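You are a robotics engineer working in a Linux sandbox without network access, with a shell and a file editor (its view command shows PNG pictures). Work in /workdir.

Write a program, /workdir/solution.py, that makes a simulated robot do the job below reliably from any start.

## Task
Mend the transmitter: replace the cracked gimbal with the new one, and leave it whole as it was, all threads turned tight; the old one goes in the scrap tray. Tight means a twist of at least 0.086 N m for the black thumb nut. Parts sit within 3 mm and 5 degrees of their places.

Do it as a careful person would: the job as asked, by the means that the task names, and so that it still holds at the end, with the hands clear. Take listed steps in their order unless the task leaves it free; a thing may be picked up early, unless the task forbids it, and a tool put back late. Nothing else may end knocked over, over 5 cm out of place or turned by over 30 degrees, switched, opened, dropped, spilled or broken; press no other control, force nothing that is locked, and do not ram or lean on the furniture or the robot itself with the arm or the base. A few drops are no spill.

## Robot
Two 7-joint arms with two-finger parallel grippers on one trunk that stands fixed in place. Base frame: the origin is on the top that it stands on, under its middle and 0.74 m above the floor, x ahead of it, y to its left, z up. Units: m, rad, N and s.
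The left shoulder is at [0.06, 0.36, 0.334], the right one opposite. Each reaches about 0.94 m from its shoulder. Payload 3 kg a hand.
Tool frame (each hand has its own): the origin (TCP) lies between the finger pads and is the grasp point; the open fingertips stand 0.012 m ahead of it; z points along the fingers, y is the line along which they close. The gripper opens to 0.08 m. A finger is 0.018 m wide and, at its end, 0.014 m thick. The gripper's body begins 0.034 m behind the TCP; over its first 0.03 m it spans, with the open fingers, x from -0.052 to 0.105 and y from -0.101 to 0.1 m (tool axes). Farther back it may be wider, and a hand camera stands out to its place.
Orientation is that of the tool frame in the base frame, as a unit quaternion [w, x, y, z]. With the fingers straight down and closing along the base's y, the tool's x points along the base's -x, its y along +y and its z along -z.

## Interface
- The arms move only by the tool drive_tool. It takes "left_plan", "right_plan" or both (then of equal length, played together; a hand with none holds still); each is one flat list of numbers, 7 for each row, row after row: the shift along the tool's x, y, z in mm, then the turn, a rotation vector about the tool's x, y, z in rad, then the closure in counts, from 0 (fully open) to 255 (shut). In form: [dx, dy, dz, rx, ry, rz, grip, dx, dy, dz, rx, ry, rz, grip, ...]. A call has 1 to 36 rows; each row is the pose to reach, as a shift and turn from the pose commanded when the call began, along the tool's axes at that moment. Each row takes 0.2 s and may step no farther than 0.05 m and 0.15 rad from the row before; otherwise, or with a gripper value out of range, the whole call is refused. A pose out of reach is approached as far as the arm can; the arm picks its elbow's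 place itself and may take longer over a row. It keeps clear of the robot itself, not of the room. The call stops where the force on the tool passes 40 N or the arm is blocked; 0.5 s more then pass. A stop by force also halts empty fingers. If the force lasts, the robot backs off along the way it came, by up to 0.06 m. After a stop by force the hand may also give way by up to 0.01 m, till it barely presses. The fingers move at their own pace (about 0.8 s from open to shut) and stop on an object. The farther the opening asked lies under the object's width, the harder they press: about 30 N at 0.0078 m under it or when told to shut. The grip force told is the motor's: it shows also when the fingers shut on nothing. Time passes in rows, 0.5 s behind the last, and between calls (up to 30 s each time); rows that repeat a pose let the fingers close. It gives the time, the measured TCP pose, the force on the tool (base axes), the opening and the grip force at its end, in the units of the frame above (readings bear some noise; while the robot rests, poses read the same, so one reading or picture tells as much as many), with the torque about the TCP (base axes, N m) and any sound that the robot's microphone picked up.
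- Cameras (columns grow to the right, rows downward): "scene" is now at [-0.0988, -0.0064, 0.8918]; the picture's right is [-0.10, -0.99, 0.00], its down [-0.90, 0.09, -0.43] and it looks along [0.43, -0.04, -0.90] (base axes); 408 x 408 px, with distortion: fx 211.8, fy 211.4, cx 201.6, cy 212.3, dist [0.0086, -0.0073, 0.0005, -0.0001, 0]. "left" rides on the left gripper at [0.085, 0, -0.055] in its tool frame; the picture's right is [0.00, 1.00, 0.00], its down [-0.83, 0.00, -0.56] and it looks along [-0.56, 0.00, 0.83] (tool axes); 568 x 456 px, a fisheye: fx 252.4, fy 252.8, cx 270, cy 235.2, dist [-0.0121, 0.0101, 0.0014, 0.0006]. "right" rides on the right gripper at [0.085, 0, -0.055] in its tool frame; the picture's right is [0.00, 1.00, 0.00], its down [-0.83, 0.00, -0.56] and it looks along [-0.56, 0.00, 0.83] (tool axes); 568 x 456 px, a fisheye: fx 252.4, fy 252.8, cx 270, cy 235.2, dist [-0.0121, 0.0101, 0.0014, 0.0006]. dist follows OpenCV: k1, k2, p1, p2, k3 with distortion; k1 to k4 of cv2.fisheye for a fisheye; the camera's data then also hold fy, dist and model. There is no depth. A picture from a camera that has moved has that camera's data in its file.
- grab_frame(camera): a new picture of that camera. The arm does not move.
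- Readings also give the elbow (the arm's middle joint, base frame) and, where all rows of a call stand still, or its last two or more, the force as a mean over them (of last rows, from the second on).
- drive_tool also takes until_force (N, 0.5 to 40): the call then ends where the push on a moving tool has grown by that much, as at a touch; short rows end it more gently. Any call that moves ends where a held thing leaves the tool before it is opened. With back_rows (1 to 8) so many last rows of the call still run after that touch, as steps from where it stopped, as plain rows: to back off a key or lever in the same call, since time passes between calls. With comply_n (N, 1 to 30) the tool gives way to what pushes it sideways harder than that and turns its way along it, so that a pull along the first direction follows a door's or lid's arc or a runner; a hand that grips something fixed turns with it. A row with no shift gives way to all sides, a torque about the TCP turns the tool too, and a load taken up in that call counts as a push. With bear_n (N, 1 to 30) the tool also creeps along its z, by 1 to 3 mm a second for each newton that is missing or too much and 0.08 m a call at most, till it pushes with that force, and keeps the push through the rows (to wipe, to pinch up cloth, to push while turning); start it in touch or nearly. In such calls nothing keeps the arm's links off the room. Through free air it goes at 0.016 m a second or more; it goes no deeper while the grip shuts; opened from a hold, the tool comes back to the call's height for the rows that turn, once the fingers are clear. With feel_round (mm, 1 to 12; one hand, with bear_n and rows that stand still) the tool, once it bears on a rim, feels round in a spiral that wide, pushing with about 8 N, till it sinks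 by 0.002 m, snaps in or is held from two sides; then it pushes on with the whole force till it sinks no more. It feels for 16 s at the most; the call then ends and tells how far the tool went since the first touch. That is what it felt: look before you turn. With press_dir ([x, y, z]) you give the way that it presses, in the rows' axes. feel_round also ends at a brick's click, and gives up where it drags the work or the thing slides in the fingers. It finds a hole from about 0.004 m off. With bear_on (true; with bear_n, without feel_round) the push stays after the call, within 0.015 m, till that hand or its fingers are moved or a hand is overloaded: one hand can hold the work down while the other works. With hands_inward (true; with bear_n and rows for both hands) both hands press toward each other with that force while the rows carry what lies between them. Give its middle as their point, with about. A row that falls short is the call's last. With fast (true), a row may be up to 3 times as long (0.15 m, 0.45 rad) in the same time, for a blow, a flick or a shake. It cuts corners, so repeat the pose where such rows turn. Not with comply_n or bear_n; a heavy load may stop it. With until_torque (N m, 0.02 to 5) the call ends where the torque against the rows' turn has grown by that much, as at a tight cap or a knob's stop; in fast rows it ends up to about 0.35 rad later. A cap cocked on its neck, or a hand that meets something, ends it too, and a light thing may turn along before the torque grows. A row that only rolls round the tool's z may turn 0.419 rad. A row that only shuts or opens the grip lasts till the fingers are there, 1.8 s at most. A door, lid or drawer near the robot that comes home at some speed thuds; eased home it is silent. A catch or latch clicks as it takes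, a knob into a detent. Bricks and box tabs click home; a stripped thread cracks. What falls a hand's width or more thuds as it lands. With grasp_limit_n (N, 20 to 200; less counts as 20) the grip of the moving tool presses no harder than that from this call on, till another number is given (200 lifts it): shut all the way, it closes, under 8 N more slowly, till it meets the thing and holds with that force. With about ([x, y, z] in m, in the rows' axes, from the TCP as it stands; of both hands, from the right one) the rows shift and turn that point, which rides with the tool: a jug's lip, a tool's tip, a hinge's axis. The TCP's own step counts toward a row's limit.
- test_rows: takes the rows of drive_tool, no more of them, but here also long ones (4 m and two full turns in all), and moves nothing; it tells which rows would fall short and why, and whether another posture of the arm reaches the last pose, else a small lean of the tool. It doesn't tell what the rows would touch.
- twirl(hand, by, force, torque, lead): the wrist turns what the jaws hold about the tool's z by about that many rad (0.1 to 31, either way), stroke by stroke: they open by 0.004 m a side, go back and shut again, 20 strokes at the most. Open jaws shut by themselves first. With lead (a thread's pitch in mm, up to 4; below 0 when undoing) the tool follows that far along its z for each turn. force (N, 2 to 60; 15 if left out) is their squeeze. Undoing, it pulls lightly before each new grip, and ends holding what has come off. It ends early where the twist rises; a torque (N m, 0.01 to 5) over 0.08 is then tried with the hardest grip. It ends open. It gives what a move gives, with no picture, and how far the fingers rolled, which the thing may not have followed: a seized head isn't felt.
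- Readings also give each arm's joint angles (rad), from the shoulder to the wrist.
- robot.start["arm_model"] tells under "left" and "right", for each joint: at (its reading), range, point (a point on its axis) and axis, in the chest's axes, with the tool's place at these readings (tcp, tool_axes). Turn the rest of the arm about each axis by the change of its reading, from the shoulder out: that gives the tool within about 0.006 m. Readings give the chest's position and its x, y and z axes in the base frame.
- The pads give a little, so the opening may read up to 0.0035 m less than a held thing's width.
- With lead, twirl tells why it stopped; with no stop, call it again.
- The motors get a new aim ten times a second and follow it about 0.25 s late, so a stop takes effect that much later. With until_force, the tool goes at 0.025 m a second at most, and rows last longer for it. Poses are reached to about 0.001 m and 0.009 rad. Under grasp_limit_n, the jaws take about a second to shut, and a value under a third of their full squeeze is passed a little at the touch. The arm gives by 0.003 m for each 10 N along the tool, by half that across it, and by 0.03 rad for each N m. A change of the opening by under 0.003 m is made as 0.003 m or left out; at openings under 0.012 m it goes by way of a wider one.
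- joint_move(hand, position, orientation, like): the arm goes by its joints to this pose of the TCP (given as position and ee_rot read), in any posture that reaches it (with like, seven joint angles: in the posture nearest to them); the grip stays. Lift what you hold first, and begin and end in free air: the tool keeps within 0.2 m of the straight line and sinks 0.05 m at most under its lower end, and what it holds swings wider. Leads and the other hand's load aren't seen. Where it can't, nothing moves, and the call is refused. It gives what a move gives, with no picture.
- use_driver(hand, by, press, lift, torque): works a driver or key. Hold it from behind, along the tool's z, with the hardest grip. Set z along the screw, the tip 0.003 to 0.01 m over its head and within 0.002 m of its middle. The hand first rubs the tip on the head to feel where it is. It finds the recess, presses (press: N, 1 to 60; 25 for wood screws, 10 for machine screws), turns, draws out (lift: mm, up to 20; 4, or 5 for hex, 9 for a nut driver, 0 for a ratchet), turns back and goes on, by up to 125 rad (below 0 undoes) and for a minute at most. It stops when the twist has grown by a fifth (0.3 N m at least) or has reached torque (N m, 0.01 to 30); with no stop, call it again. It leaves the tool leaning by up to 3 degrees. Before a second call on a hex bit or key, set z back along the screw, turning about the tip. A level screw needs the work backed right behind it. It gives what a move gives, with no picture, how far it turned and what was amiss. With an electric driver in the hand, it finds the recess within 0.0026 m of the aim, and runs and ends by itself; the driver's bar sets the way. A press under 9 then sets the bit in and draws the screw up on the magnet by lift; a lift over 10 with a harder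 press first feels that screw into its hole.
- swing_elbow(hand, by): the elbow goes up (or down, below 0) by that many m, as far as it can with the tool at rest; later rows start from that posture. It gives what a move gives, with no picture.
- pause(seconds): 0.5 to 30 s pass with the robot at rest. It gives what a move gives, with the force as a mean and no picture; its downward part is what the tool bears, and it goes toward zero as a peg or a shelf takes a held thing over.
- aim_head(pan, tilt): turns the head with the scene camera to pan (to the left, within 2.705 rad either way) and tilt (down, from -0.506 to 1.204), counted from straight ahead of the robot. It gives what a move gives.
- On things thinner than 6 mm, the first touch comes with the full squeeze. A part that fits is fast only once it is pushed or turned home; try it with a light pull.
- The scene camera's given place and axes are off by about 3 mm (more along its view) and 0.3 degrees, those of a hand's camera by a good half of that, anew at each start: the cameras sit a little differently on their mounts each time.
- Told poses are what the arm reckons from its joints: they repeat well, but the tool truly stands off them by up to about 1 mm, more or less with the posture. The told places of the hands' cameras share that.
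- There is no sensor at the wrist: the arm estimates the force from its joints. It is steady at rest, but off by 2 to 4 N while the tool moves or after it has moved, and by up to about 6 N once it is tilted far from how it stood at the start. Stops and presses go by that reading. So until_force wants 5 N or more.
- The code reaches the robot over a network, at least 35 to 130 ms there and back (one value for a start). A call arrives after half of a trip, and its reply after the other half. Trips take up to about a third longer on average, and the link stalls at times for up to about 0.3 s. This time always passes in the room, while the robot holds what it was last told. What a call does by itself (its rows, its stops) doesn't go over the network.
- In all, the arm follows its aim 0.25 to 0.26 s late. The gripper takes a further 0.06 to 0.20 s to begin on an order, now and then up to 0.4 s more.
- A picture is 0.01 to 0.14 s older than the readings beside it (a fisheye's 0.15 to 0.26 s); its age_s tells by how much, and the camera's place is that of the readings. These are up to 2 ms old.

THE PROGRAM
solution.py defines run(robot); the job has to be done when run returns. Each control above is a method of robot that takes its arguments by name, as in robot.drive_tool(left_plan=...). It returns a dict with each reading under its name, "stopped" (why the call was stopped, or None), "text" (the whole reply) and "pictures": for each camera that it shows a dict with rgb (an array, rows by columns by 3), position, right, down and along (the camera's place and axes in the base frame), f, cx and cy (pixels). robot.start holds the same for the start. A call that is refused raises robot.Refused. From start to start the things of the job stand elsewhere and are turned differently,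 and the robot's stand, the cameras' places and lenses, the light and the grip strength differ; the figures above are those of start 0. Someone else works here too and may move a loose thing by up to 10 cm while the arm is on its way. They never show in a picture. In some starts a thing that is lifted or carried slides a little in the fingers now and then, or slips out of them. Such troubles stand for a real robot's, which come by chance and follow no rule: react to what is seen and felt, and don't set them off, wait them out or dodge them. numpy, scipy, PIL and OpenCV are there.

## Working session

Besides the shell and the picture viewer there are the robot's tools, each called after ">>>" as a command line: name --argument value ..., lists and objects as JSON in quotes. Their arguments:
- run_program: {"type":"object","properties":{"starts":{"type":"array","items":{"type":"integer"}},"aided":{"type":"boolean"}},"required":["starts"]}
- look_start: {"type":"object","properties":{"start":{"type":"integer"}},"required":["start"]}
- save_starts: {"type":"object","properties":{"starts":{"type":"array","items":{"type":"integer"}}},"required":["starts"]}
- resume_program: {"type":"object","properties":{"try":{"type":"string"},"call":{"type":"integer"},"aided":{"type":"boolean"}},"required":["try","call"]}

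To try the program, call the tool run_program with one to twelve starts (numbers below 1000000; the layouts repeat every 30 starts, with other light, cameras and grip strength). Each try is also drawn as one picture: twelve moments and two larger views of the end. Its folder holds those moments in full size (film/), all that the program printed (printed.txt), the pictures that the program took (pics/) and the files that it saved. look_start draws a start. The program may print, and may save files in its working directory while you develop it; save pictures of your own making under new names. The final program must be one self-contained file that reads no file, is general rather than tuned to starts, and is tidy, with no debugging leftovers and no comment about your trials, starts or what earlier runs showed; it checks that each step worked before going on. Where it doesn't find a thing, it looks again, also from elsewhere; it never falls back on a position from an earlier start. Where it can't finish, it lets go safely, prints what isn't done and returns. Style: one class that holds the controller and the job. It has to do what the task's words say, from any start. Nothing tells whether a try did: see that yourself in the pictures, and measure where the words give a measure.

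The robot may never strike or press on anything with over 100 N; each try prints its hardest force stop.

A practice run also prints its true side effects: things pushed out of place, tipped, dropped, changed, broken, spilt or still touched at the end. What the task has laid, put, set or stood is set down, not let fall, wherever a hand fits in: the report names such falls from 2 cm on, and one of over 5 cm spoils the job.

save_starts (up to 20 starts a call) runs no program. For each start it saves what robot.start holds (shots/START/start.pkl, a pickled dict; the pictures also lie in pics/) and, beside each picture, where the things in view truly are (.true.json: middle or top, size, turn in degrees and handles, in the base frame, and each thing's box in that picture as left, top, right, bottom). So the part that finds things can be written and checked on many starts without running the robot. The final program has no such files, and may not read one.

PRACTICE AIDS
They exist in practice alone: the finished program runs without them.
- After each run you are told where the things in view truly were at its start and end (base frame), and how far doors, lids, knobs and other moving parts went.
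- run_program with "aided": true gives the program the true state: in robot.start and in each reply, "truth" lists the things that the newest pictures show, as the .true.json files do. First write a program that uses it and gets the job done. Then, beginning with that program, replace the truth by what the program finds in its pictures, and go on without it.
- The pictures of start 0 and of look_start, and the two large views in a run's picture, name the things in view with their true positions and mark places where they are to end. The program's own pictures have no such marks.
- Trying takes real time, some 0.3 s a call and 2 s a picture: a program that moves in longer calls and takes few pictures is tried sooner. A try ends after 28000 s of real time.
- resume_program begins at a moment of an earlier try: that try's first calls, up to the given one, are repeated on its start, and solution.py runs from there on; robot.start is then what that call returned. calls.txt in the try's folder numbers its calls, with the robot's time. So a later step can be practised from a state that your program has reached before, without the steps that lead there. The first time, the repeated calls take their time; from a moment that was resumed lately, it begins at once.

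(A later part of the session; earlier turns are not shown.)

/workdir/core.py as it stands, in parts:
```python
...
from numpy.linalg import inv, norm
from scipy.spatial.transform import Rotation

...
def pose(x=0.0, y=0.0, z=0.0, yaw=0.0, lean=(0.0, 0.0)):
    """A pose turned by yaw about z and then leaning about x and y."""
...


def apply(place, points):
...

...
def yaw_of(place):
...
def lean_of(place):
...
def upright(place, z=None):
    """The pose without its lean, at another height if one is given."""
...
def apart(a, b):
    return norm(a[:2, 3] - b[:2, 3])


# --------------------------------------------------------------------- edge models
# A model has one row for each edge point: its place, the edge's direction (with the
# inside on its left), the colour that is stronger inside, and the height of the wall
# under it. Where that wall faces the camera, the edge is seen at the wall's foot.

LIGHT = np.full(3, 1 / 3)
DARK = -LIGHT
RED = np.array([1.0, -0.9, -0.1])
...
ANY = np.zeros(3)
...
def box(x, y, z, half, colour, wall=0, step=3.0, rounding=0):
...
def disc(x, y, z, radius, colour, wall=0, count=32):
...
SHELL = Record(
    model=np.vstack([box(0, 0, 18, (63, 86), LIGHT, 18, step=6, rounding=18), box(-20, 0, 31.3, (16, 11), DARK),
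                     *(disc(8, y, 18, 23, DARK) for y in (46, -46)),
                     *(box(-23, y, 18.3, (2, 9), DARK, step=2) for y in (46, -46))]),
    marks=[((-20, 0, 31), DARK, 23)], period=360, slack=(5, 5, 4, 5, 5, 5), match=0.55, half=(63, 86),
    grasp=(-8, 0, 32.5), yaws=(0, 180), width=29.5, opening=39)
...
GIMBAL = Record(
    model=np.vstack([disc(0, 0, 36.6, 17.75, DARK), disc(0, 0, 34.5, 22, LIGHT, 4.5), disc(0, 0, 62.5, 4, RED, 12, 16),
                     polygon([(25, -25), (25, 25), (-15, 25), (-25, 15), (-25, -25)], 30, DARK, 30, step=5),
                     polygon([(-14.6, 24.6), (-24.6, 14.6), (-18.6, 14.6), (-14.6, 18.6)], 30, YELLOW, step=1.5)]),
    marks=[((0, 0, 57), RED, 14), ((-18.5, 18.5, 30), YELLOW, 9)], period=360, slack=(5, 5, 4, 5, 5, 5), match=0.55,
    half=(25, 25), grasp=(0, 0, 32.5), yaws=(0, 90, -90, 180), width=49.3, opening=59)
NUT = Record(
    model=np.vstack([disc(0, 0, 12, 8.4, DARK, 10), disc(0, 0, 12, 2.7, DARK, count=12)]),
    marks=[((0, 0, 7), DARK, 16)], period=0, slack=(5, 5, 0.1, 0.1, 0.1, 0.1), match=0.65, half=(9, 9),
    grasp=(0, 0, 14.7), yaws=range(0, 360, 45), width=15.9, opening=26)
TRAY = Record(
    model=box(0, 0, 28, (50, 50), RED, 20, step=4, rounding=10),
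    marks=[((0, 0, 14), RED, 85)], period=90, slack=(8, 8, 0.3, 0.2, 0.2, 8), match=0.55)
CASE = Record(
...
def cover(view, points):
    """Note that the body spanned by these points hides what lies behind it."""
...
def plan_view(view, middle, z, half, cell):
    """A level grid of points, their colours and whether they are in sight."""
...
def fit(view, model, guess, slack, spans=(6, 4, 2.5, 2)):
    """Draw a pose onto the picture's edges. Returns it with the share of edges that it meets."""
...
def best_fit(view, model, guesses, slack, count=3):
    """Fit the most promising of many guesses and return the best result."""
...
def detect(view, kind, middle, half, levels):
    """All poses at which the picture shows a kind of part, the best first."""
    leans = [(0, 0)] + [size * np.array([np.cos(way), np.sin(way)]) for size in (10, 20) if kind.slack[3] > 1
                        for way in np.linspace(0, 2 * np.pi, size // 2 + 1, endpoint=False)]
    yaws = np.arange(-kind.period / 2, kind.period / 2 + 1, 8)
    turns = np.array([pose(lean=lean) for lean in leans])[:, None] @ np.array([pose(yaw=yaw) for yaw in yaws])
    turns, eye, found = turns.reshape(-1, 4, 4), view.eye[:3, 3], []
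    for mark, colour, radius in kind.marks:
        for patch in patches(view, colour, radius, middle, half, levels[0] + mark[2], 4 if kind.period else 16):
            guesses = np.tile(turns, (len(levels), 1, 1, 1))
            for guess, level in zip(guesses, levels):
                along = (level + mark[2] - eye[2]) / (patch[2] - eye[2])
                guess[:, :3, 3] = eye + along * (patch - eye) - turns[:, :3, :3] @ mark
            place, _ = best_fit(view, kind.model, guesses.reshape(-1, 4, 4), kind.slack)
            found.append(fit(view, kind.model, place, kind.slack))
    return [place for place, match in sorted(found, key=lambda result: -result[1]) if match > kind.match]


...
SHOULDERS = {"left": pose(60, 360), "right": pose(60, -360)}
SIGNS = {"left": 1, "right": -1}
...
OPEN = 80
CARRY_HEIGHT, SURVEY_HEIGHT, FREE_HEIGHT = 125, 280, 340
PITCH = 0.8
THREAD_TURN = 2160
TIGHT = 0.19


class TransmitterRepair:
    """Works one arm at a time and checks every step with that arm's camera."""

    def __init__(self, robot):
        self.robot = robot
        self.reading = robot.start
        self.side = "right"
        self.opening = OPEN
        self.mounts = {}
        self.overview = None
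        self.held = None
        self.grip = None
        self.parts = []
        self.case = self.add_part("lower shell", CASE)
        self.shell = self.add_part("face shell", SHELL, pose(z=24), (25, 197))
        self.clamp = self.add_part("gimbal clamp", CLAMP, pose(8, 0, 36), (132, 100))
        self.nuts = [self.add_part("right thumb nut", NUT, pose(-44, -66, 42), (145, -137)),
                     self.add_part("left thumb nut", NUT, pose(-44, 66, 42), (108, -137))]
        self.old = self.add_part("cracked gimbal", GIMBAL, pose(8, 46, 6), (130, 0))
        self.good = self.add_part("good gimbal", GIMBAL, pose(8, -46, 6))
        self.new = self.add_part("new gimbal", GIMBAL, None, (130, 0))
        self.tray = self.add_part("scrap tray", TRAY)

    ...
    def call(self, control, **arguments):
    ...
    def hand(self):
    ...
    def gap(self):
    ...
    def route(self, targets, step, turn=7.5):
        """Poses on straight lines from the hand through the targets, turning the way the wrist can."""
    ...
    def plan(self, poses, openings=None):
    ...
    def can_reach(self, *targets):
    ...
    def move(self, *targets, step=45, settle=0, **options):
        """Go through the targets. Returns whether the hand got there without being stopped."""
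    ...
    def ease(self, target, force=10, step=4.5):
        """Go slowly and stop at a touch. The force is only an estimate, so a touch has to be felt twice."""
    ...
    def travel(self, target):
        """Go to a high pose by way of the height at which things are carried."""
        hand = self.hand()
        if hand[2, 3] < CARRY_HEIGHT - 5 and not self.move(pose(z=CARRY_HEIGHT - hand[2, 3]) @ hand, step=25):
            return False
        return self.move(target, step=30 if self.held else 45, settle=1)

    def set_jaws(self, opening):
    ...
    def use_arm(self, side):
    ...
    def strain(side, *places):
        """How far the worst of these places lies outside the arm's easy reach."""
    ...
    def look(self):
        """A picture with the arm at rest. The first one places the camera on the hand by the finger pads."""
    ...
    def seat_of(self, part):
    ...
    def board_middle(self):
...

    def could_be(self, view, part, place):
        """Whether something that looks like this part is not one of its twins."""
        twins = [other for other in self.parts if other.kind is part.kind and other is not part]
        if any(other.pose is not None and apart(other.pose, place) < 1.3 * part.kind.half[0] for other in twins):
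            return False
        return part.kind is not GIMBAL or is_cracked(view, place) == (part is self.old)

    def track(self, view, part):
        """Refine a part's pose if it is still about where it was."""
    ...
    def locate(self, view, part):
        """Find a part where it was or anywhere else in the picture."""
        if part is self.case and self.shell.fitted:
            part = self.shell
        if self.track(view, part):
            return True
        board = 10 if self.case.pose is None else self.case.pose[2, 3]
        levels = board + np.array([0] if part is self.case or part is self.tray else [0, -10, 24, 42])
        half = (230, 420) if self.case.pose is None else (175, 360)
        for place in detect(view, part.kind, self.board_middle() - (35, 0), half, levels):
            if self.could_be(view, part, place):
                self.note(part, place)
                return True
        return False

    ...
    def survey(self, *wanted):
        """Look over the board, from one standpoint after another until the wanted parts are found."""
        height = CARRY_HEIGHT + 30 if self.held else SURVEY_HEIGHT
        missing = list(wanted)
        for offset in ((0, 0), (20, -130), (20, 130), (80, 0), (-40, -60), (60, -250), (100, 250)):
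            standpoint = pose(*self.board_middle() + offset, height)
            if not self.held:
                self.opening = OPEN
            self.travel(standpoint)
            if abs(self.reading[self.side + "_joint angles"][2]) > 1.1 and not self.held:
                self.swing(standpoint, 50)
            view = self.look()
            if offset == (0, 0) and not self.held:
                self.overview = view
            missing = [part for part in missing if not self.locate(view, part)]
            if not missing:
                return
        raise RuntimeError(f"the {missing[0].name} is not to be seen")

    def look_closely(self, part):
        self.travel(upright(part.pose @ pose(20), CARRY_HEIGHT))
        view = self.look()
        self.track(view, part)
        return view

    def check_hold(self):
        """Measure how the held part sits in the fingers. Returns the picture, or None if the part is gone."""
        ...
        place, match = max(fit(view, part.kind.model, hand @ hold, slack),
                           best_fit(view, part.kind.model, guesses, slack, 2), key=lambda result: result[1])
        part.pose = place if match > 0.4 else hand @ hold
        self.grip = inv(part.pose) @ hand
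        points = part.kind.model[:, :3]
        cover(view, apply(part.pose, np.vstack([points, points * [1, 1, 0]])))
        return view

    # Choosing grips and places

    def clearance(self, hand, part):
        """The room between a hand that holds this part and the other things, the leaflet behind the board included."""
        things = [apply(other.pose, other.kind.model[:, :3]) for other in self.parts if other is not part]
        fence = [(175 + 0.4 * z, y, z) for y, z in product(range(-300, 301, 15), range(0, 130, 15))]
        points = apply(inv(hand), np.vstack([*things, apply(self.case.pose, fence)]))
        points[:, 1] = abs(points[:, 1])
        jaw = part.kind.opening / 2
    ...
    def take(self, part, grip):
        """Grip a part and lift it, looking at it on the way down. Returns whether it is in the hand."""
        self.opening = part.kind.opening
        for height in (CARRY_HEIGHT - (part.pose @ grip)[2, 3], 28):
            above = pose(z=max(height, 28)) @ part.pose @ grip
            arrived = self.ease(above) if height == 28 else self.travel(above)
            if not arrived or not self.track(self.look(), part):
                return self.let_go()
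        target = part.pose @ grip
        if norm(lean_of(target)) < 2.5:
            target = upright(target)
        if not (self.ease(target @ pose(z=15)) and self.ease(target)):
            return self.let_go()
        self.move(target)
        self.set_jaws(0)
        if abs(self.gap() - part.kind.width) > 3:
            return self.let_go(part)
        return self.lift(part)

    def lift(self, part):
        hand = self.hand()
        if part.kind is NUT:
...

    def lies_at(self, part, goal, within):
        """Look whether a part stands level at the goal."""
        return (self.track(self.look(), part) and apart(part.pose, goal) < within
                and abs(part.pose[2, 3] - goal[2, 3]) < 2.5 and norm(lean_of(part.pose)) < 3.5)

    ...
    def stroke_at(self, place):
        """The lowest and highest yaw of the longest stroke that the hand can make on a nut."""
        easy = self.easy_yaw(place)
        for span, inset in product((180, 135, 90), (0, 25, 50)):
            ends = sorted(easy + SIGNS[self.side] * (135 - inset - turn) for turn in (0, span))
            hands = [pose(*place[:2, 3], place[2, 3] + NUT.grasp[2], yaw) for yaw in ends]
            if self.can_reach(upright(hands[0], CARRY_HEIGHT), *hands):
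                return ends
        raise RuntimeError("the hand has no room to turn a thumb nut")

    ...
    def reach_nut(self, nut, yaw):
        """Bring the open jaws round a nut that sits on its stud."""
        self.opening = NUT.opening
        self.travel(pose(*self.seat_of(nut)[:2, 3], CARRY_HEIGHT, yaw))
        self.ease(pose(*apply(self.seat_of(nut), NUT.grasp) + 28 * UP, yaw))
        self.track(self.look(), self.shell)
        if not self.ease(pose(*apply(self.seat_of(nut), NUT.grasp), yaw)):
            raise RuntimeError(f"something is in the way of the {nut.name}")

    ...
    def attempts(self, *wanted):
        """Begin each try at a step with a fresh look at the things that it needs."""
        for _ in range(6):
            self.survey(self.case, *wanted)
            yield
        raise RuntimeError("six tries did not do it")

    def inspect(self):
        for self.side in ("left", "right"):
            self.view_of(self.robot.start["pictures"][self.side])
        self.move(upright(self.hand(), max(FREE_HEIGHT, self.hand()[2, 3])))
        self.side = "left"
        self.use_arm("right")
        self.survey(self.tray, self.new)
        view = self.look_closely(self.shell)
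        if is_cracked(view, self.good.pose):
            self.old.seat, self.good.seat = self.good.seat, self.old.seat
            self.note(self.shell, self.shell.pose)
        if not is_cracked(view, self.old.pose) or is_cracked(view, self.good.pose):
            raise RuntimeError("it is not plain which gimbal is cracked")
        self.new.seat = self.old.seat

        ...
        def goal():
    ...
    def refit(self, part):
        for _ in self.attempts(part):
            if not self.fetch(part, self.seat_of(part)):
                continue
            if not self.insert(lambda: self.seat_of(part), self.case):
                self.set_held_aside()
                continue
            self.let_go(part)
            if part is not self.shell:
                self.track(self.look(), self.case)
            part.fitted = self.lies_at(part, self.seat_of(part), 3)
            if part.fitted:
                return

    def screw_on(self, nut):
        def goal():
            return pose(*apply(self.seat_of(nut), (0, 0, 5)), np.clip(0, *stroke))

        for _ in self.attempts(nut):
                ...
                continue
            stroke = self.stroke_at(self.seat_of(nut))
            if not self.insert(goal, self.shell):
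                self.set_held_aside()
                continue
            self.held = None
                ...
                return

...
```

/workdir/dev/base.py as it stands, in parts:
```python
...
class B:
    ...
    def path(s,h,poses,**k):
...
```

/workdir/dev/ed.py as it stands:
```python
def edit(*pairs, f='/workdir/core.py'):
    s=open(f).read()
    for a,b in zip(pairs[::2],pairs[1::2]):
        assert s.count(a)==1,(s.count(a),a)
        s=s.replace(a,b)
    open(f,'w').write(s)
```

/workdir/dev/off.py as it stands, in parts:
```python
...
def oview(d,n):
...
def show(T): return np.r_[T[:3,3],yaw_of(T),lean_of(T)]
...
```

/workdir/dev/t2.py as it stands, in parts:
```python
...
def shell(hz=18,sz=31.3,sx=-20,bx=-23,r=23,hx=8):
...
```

```bash
cd /workdir/dev && cat > t15.py <<'E'
from off import *
import re,os
for d in sorted(glob.glob('../runs/015_*')):
    d=os.path.basename(d); n=None; out=[]
    for l in open(f'../runs/{d}/log.txt'):
        m=re.search(r'PIC (\d+)',l)
        if m: n=int(m.group(1))
        if 'hold cracked gimbal' in l:
            v=oview(d,n); j=v.j; P=j.hand()@inv(j.grip); pts=GIMBAL.model[:,:3]; cover(v,apply(P,np.vstack([pts,pts*[1,1,0]])))
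            T,q=fit(v,TRAY.model,j.tray.pose,TRAY.slack); out.append('z %d q %.2f %s'%(P[2,3],q,(show(T)-show(j.tray.pose))[:2]))
    print(d,out)
E
python t15.py
```

```text
015_start1 ['z 92 q 0.98 [ 1.  -0.5]', 'z 30 q 0.89 [-0.   0.5]']
015_start10 ['z 91 q 0.97 [ 0.6 -1. ]', 'z 30 q 0.93 [-0.3 -0.4]']
015_start11 ['z 92 q 0.96 [ 0.6 -0.6]', 'z 29 q 0.89 [-0.1 -0.2]']
015_start13 []
015_start19 ['z 92 q 0.98 [-0.  -0.2]', 'z 30 q 0.91 [0.  0.5]']
015_start22 ['z 91 q 1.00 [ 0.8 -2.2]', 'z 30 q 0.91 [ 0.1 -0.2]']
015_start24 ['z 92 q 0.97 [ 2.1 -0.7]', 'z 30 q 0.89 [-0.4 -0.3]']
015_start35 ['z 93 q 0.97 [-0.7 -0.5]', 'z 30 q 0.93 [0.5 0.7]']
015_start36 []
015_start4 ['z 93 q 0.97 [ 0.6 -0.7]', 'z 30 q 0.89 [-0.1  0.2]']
015_start7 ['z 92 q 0.98 [ 0.6 -1.2]', 'z 30 q 0.93 [0.1 1.1]']
015_start9 ['z 91 q 0.98 [ 2.  -0.8]', 'z 30 q 0.89 [-0.2  0.1]']
```

```bash
cd /workdir/dev && cp ../core.py core_015.py && cat > new_mid.txt <<'E'
    # Choosing grips and places

    def obstacles(self, part):
        """Points on top of all things but this part, the leaflet behind the board included."""
        leaflet = [(175 + 0.4 * z, y, z) for y, z in product(range(-300, 301, 15), range(0, 130, 15))]
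        return np.vstack([apply(other.pose, other.kind.model[:, :3]) for other in self.parts if other is not part]
                         + [apply(self.case.pose, leaflet)])

    def clearance(self, hand, part):
        """The room round the fingers, the body and the camera of a hand that holds this part."""
        jaw = part.kind.opening / 2
        blocks = [(0, 9, jaw + 14, -12), (0, 11, jaw + 27, 10), (6, 46, 101, 34), (-52, 53, 45, 34)]
        return room_round(hand, blocks, self.obstacles(part))

    def choose_grip(self, part, goal):
        """A hand pose on the part that the arm reaches, both there and, if one is given, at the goal."""
        kind, options = part.kind, []
        for yaw, pitch in product(kind.yaws, (0, 12, -12, 24, -24) if goal is None else [0]):
            grip = pose(*kind.grasp, yaw) @ pose(lean=(0, pitch))
            hands = [part.pose @ grip] + ([] if goal is None or kind is NUT else [goal @ grip])
            room = min(self.clearance(hand, part) for hand in hands)
            cost = 60 * max(0, 4 - room) + 5 * abs(pitch) + sum(abs(yaw_of(hand)) for hand in hands + hands[1:]) / 8
            if room > 0.5:
                options.append((cost, yaw, grip, hands))
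        for _, yaw, grip, hands in sorted(options, key=lambda option: option[0]):
            if self.can_reach(*(place for hand in hands for place in (raised(hand), hand, raised(hand)))):
                if kind is NUT:
                    part.pose, grip = part.pose @ pose(yaw=yaw), pose(yaw=-yaw) @ grip
                return grip
        return None

    def free_spot(self, part, grip, sides, tried=()):
        """A pose on the bare board, near the part's own spot, at which these arms can set it down and take it."""
        cell, board = 4, self.case.pose[2, 3]
        points, rgb, clear = plan_view(self.overview, self.board_middle(), board, (160, 340), cell)
        bare = clear & (rgb[..., 1] > 1.08 * np.maximum(rgb[..., 0], rgb[..., 2]))
        bare &= rgb[..., 1] > 0.7 * np.median(rgb[bare, 1])
        wish = apply(self.case.pose, (*part.spot, 0))
        for (margin, room), yaw in product(((8, 5), (2, 3)), part.kind.yaws):
            footprint = np.ones([2 * int(np.ceil((half + margin) / cell)) + 1 for half in part.kind.half])
            spots = points[cv2.erode(bare.astype(np.uint8), footprint, borderValue=0) > 0]
            refused = list(tried)
            for spot in spots[np.argsort(norm(spots - wish, axis=1))]:
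                place = pose(*spot, yaw)
                hand = place @ grip
                if (any(self.strain(side, hand) for side in sides) or any(apart(place, other) < 25 for other in refused)
                        or any(apart(hand, shoulder) < 225 for shoulder in SHOULDERS.values())
                        or self.clearance(hand, part) < room):
                    continue
                if self.can_reach(raised(hand), hand):
                    return place
                refused.append(place)
                if len(refused) > 12:
                    break
        raise RuntimeError(f"there is no room on the board for the {part.name}")

    # Handling

    def take(self, part, grip):
        """Grip a part and lift it, looking at it on the way down. Returns whether it is in the hand."""
        self.opening = part.kind.opening
        if not (self.travel(raised(part.pose @ grip)) and self.track(self.look(), part)
                and self.ease(pose(z=28) @ part.pose @ grip) and self.track(self.look(), part)):
            return self.let_go()
        target = (upright(part.pose) if norm(lean_of(part.pose)) < 2.5 else part.pose) @ grip
        if not (self.ease(target @ pose(z=15)) and self.ease(target)):
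            return self.let_go()
        self.move(target)
        self.set_jaws(0)
        return self.lift(part, grip)

    def lift(self, part, grip):
        hand = self.hand()
        if abs(self.gap() - part.kind.width) > 3:
            return self.let_go(part)
        self.held, self.grip, part.fitted = part, grip, False
        return self.ease(pose(z=15) @ hand, 20) or self.give_up_hold()

    def let_go(self, part=None):
        """Open the jaws round a part, if one is given, and draw the hand up. Returns False: nothing is held."""
        if part:
            self.set_jaws(max(part.kind.opening, min(OPEN, self.gap() + 5)))
        self.held = None
        out = self.hand() @ pose(z=15)
        self.move(out, raised(out), step=14)
        return False

    def give_up_hold(self):
        """Set the part down where it is, if it is still in the fingers."""
        part = self.held
        if self.check_hold():
            self.ease(pose(z=-part.pose[2, 3]) @ self.hand(), 7)
            part.pose = self.hand() @ inv(self.grip)
        return self.let_go(part)

    def carry(self, goal):
        """Take the held part over its goal, passing low above the things on the way so that it can't fall far."""
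        part, things = self.held, self.obstacles(self.held)
        poses = [self.hand(), *self.route([pose(z=HOVER) @ goal @ self.grip], 20)]
        for hand in poses:
            while min(room_round(hand @ inv(self.grip), [(0, *part.kind.half, 0)], things),
                      self.clearance(hand, part)) < 12:
                hand[2, 3] += 4
        heights = maximum_filter1d([hand[2, 3] for hand in poses], 3)
        for index, hand in enumerate(poses):
            hand[2, 3] = max(heights[index:])
        return self.move(poses[0], *poses, step=22, settle=1)

    def lower(self, goal, guide):
        """Carry the held part to its goal till it touches, watching it and the thing that guides it there."""
        view = self.carry(goal()) and self.check_hold()
        if not view or (guide and not self.track(view, guide)):
            return False
        if self.held.pose[2, 3] - goal()[2, 3] > HOVER + 5:
            if not (self.ease(pose(z=HOVER) @ goal() @ self.grip) and self.check_hold()):
                return False
        target = goal() @ self.grip
        self.move(pose(z=self.hand()[2, 3] - target[2, 3]) @ target)
        if self.ease(pose(z=2) @ target, 7, step=2):
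            self.move(pose(z=-4) @ target, step=1.5, until_force=6)
        self.held.pose = self.hand() @ inv(self.grip)
        return abs(self.gap() - self.held.kind.width) < 3

    def set_down(self, goal, guide=None):
        """Set the held part down at its goal. Where something is in the way, it stays in the hand."""
        part = self.held
        if not self.lower(goal, guide) or part.pose[2, 3] - goal()[2, 3] > 5:
            return False
        part.pose = upright(part.pose, goal()[2, 3])
        self.let_go(part)
        return True

    def insert(self, goal, guide=None):
        """Bring the held part home into a close seat, feeling for it if need be. The jaws stay shut."""
        part = self.held
        for _ in range(3):
            if not self.lower(goal, guide):
                return False
            for feel in ({}, {"feel_round": 4}):
                self.call("drive_tool", **self.plan([self.hand()] * 8), bear_n=6 if part.kind is NUT else 12, **feel)
                if not self.check_hold():
                    return False
                if part.pose[2, 3] - goal()[2, 3] < 2.2 and apart(part.pose, goal()) < 4:
                    return True
        return False

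    def set_held_aside(self):
        """Put the held part on the board so that it can be gripped anew."""
        tried = []
        while len(tried) < 3 and self.check_hold():
            tried.append(self.free_spot(self.held, self.grip, [self.side], tried))
            if self.set_down(lambda: tried[-1]):
                return
        self.give_up_hold()

    def fetch(self, part, goal, sight=False):
        """Get a part into a hand that can bring it to the goal, by way of a spot on the board if need be.

        With sight, the hand first looks at the lower shell from over the goal, where the part will hide it.
        """
        sides = sorted(SIGNS, key=lambda side: (self.strain(side, part.pose), self.strain(side, goal),
                                                side != self.side))
        for side in sides:
            self.use_arm(side)
            grip = None if self.strain(side, goal) > 25 else self.choose_grip(part, goal)
            if grip is not None:
                if sight and self.travel(raised(goal @ grip)):
                    self.track(self.look(), self.case)
                return self.take(part, grip)
            grip = self.choose_grip(part, None)
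            if grip is not None:
                spot = self.free_spot(part, grip, SIGNS)
                if self.take(part, grip):
                    self.set_down(lambda: spot)
                return False
        raise RuntimeError(f"the {part.name} is out of reach")

E
python - <<'E'
from ed import edit
s=open('../core.py').read()
a=s.index('    # Choosing grips and places'); b=s.index('    def lies_at(')
open('../core.py','w').write(s[:a]+open('new_mid.txt').read()+s[b:])
edit('from scipy.spatial','from scipy.ndimage import maximum_filter1d\nfrom scipy.spatial',
'''    return norm(a[:2, 3] - b[:2, 3])
''','''    return norm(a[:2, 3] - b[:2, 3])


def room_round(place, blocks, points):
    """How near the points come to blocks (middle x, half x, half y, foot) that rise without end from a pose."""
    points, blocks = apply(inv(place), points), np.array(blocks)[:, :, None]
    outside = [abs(points[:, 0] - blocks[:, 0]) - blocks[:, 1], abs(points[:, 1]) - blocks[:, 2],
               blocks[:, 3] - points[:, 2]]
    return norm(np.maximum(outside, 0), axis=0).min()
''',
'''box(-20, 0, 31.3, (16, 11), DARK),
                     *(disc(8, y, 18, 23, DARK) for y in (46, -46)),''','''box(-20, 0, 31.3, (16, 11), DARK),
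                     box(0, 0, 31, (40, 15), ANY, step=14), *(disc(8, y, 18, 23, DARK) for y in (46, -46)),''',
'''            guesses = np.tile(turns, (len(levels), 1, 1, 1))
            for guess, level in zip(guesses, levels):
                along = (level + mark[2] - eye[2]) / (patch[2] - eye[2])
                guess[:, :3, 3] = eye + along * (patch - eye) - turns[:, :3, :3] @ mark
            place, _ = best_fit(view, kind.model, guesses.reshape(-1, 4, 4), kind.slack)
            found.append(fit(view, kind.model, place, kind.slack))
''','''            for level in levels:
                guesses, along = turns.copy(), (level + mark[2] - eye[2]) / (patch[2] - eye[2])
                guesses[:, :3, 3] = eye + along * (patch - eye) - turns[:, :3, :3] @ mark
                place, match = best_fit(view, kind.model, guesses, kind.slack, 2)
                if match > kind.match / 2:
                    found.append(fit(view, kind.model, place, kind.slack))
''',
'''CARRY_HEIGHT, SURVEY_HEIGHT, FREE_HEIGHT = 125, 280, 340
''','''HOVER, SAFE_HEIGHT, SURVEY_HEIGHT, FREE_HEIGHT = 16, 125, 280, 340
''',
'''TIGHT = 0.19

''','''TIGHT = 0.19


def raised(hand):
    """The hand's pose above all that is on the board."""
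    return pose(z=max(0, SAFE_HEIGHT - hand[2, 3])) @ hand

''',
'''        """Go to a high pose by way of the height at which things are carried."""
        hand = self.hand()
        if hand[2, 3] < CARRY_HEIGHT - 5 and not self.move(pose(z=CARRY_HEIGHT - hand[2, 3]) @ hand, step=25):
            return False
        return self.move(target, step=30 if self.held else 45, settle=1)
''','''        """Take the empty hand to a high pose. Where it has no room to turn at once, it turns farther on."""
        if self.hand()[2, 3] < SAFE_HEIGHT - 10 and not self.move(raised(self.hand()), step=25):
            return False
        return self.move(target, settle=1) or self.move(
            pose(*self.board_middle(), SURVEY_HEIGHT, yaw_of(self.hand())),
            pose(*self.board_middle(), SURVEY_HEIGHT, yaw_of(target)), target, settle=1)
''',
'''        """Whether something that looks like this part is not one of its twins."""
''','''        """Whether something that looks like this part is not one of its twins, and a nut rests on something."""
        if part.kind is NUT and abs(place[2, 3] - self.floor_under(place)) > 3:
            return False
''',
'''    def could_be(''','''    def floor_under(self, place):
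        """The height of the face shell, the tray, the board or the table at this place."""
        for floor, half in ((self.shell.pose @ pose(z=18), SHELL.half), (self.tray.pose @ pose(z=4), TRAY.half),
                            (self.case.pose @ pose(45), (125, 300))):
            if (abs((inv(floor) @ place)[:2, 3]) < half).all():
                return floor[2, 3]
        return self.case.pose[2, 3] - 10

    def could_be(''',
'''0.2, 8), match=0.55)''','''0.2, 8), match=0.55, half=(50, 50))''',
'[0, -10, 24, 42]','[0, -10, 4, 19, 42]',
'''        height = CARRY_HEIGHT + 30 if self.held else SURVEY_HEIGHT
''','',
'''offset, height)
            if not self.held:
                self.opening = OPEN
''','''offset, SURVEY_HEIGHT)
            self.opening = OPEN
''',''' > 1.1 and not self.held:''',''' > 1.1:''','''(0, 0) and not self.held:''','''(0, 0):''',
'''    def look_closely(self, part):
        self.travel(upright(part.pose @ pose(20), CARRY_HEIGHT))
        view = self.look()
        self.track(view, part)
        return view

''','',
'''        view = self.look_closely(self.shell)
''','''        self.travel(raised(self.case.pose @ pose(20)))
        view = self.look()
        self.track(view, self.shell)
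''',
'''        view = self.look()
        if abs(self.gap() - part.kind.width) > 3:
            return None
        hand, hold = self.hand(), inv(self.grip)
''','''        view, hand, hold = self.look(), self.hand(), inv(self.grip)
        if abs(self.gap() - part.kind.width) > 3:
            part.pose = upright(hand @ hold, self.floor_under(hand))
            return None
''',
'''(180, 135, 90), (0, 25, 50))''','''(180, 135, 90), range(0, 100, 16))''',
'''yaw) for yaw in ends]
            if self.can_reach(upright(hands[0], CARRY_HEIGHT), *hands):''','''yaw) for yaw in (ends[0] - 5, ends[1] + 5)]
            if self.can_reach(raised(hands[0]), *hands):''',
'''self.seat_of(nut)[:2, 3], CARRY_HEIGHT, yaw''','''self.seat_of(nut)[:2, 3], SAFE_HEIGHT, yaw''',
'''        for _ in range(6):
            self.survey(''','''        for _ in range(6):
            if self.held:
                self.set_held_aside()
            self.survey(''',
'''            self.set_jaws(0)
            hand, seat = self.hand(), self.seat_of(self.shell)
            if self.ease(pose(z=14) @ hand) and self.lies_at(self.shell, seat, 5):
                break
            self.ease(hand)
            self.let_go(nut)
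        if not (self.lift(nut) and self.set_down''','''            self.set_jaws(0)
            seat = self.seat_of(self.shell)
            if self.lift(nut, pose(*NUT.grasp)):
                if self.lies_at(self.shell, seat, 5):
                    break
                self.give_up_hold()
        if not (self.set_down''',
'''            if not self.fetch(part, self.seat_of(part)):
                continue
            if not self.insert(lambda: self.seat_of(part), self.case):
                self.set_held_aside()
                continue
''','''            if not (self.fetch(part, self.seat_of(part), sight=True) and self.insert(lambda: self.seat_of(part))):
                continue
''',
'''            if not self.insert(goal, self.shell):
                self.set_held_aside()
''','''            if not self.insert(goal, self.shell):
''','(145, -137)','(128, -145)','(108, -137)','(128, -90)')
E
cd ..; grep -n "CARRY" core.py; python -m pyflakes core.py 2>&1 | head; cat > dev/t16.py <<'E'
from off import *
for d,n,name in (('015_start4',63,'right thumb nut'),('013_start0',68,'left thumb nut'),('015_start7',2,'new gimbal'),('015_start10',2,'new gimbal'),('015_start35',2,'new gimbal'),('015_start1',2,'new gimbal'),('013_start0',41,'gimbal clamp'),('013_start0',41,'face shell'),('013_start0',41,'cracked gimbal')):
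    v=oview(d,n); j=v.j; p=next(p for p in j.parts if p.name==name); old=p.pose; p.pose=None; t=time.time(); r=j.locate(v,p); print(d,name,r,r and show(p.pose),old is not None and show(old),'%.1fs'%(time.time()-t))
for p in j.parts[1:-1]:
    for fitted in (0,1):
        if fitted and p.seat is None: continue
        T=j.seat_of(p) if fitted else p.pose
        print(p.name,fitted,[round(j.clearance(T@pose(*p.kind.grasp,y),p),1) for y in p.kind.yaws])
t=time.time(); [j.clearance(T,p) for _ in range(100)]; print((time.time()-t)/100)
E
cd dev; python t16.py | sed 's/np.float64//g'
```

```text
python3.13: No module named pyflakes
015_start4 right thumb nut True [307.7 -89.8  10.7   0.    0.    0. ] [ 398.5 -111.5   10.7    0.1   -0.     0. ] 0.2s
013_start0 left thumb nut True [325.1 229.8  11.   -0.   -0.    0. ] [347.5 168.7  10.9  -0.   -0.    0. ] 0.2s
015_start7 new gimbal True [ 188.4 -200.7    6.   -99.7   -0.2  -19.6] False 0.8s
015_start10 new gimbal True [180.  -69.9   7.8   8.1  -0.8 -15.7] False 0.8s
015_start35 new gimbal True [ 181.9 -224.     6.5  109.2   -0.5  -14.3] False 0.6s
015_start1 new gimbal True [ 155.1 -185.8   12.1  -43.1   -0.5   -0.4] False 0.8s
013_start0 gimbal clamp True [355.1  79.2  11.1  -0.1   0.7 -21.9] [353.2  77.7  10.2  -0.5   0.1   0.7] 0.3s
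013_start0 face shell True [250.  226.2   9.3   0.1   0.1  -0.1] [249.8 224.6  10.2  -0.   -0.1  -0.1] 0.5s
013_start0 cracked gimbal True [ 288.  -211.5   11.2   -0.9   -0.8   -0.1] [ 286.6 -209.5   13.7   -0.2   -0.5    0.3] 0.8s
face shell 0 [(37.1), (35.9)]
face shell 1 [(1.0), (1.0)]
gimbal clamp 0 [(7.6), (0.0)]
gimbal clamp 1 [(1.3), (1.3)]
right thumb nut 0 [(12.2), (0.0), (0.0), (0.0), (0.0), (0.0), (0.0), (0.0)]
right thumb nut 1 [(0.0), (0.0), (0.0), (0.0), (0.0), (0.0), (0.0), (0.0)]
left thumb nut 0 [(1.2), (0.0), (0.0), (0.0), (0.0), (0.0), (0.0), (0.0)]
left thumb nut 1 [(0.0), (0.0), (0.0), (0.0), (0.0), (0.0), (0.0), (0.0)]
cracked gimbal 0 [(4.3), (4.8), (4.8), (4.3)]
cracked gimbal 1 [(0.0), (0.0), (0.0), (0.0)]
good gimbal 0 [(2.5), (6.8), (3.9), (2.5)]
good gimbal 1 [(2.5), (6.8), (3.9), (2.5)]
new gimbal 0 [(2.1), (4.8), (6.5), (2.1)]
new gimbal 1 [(2.5), (4.0), (6.8), (2.5)]
0.0002326202392578125
```

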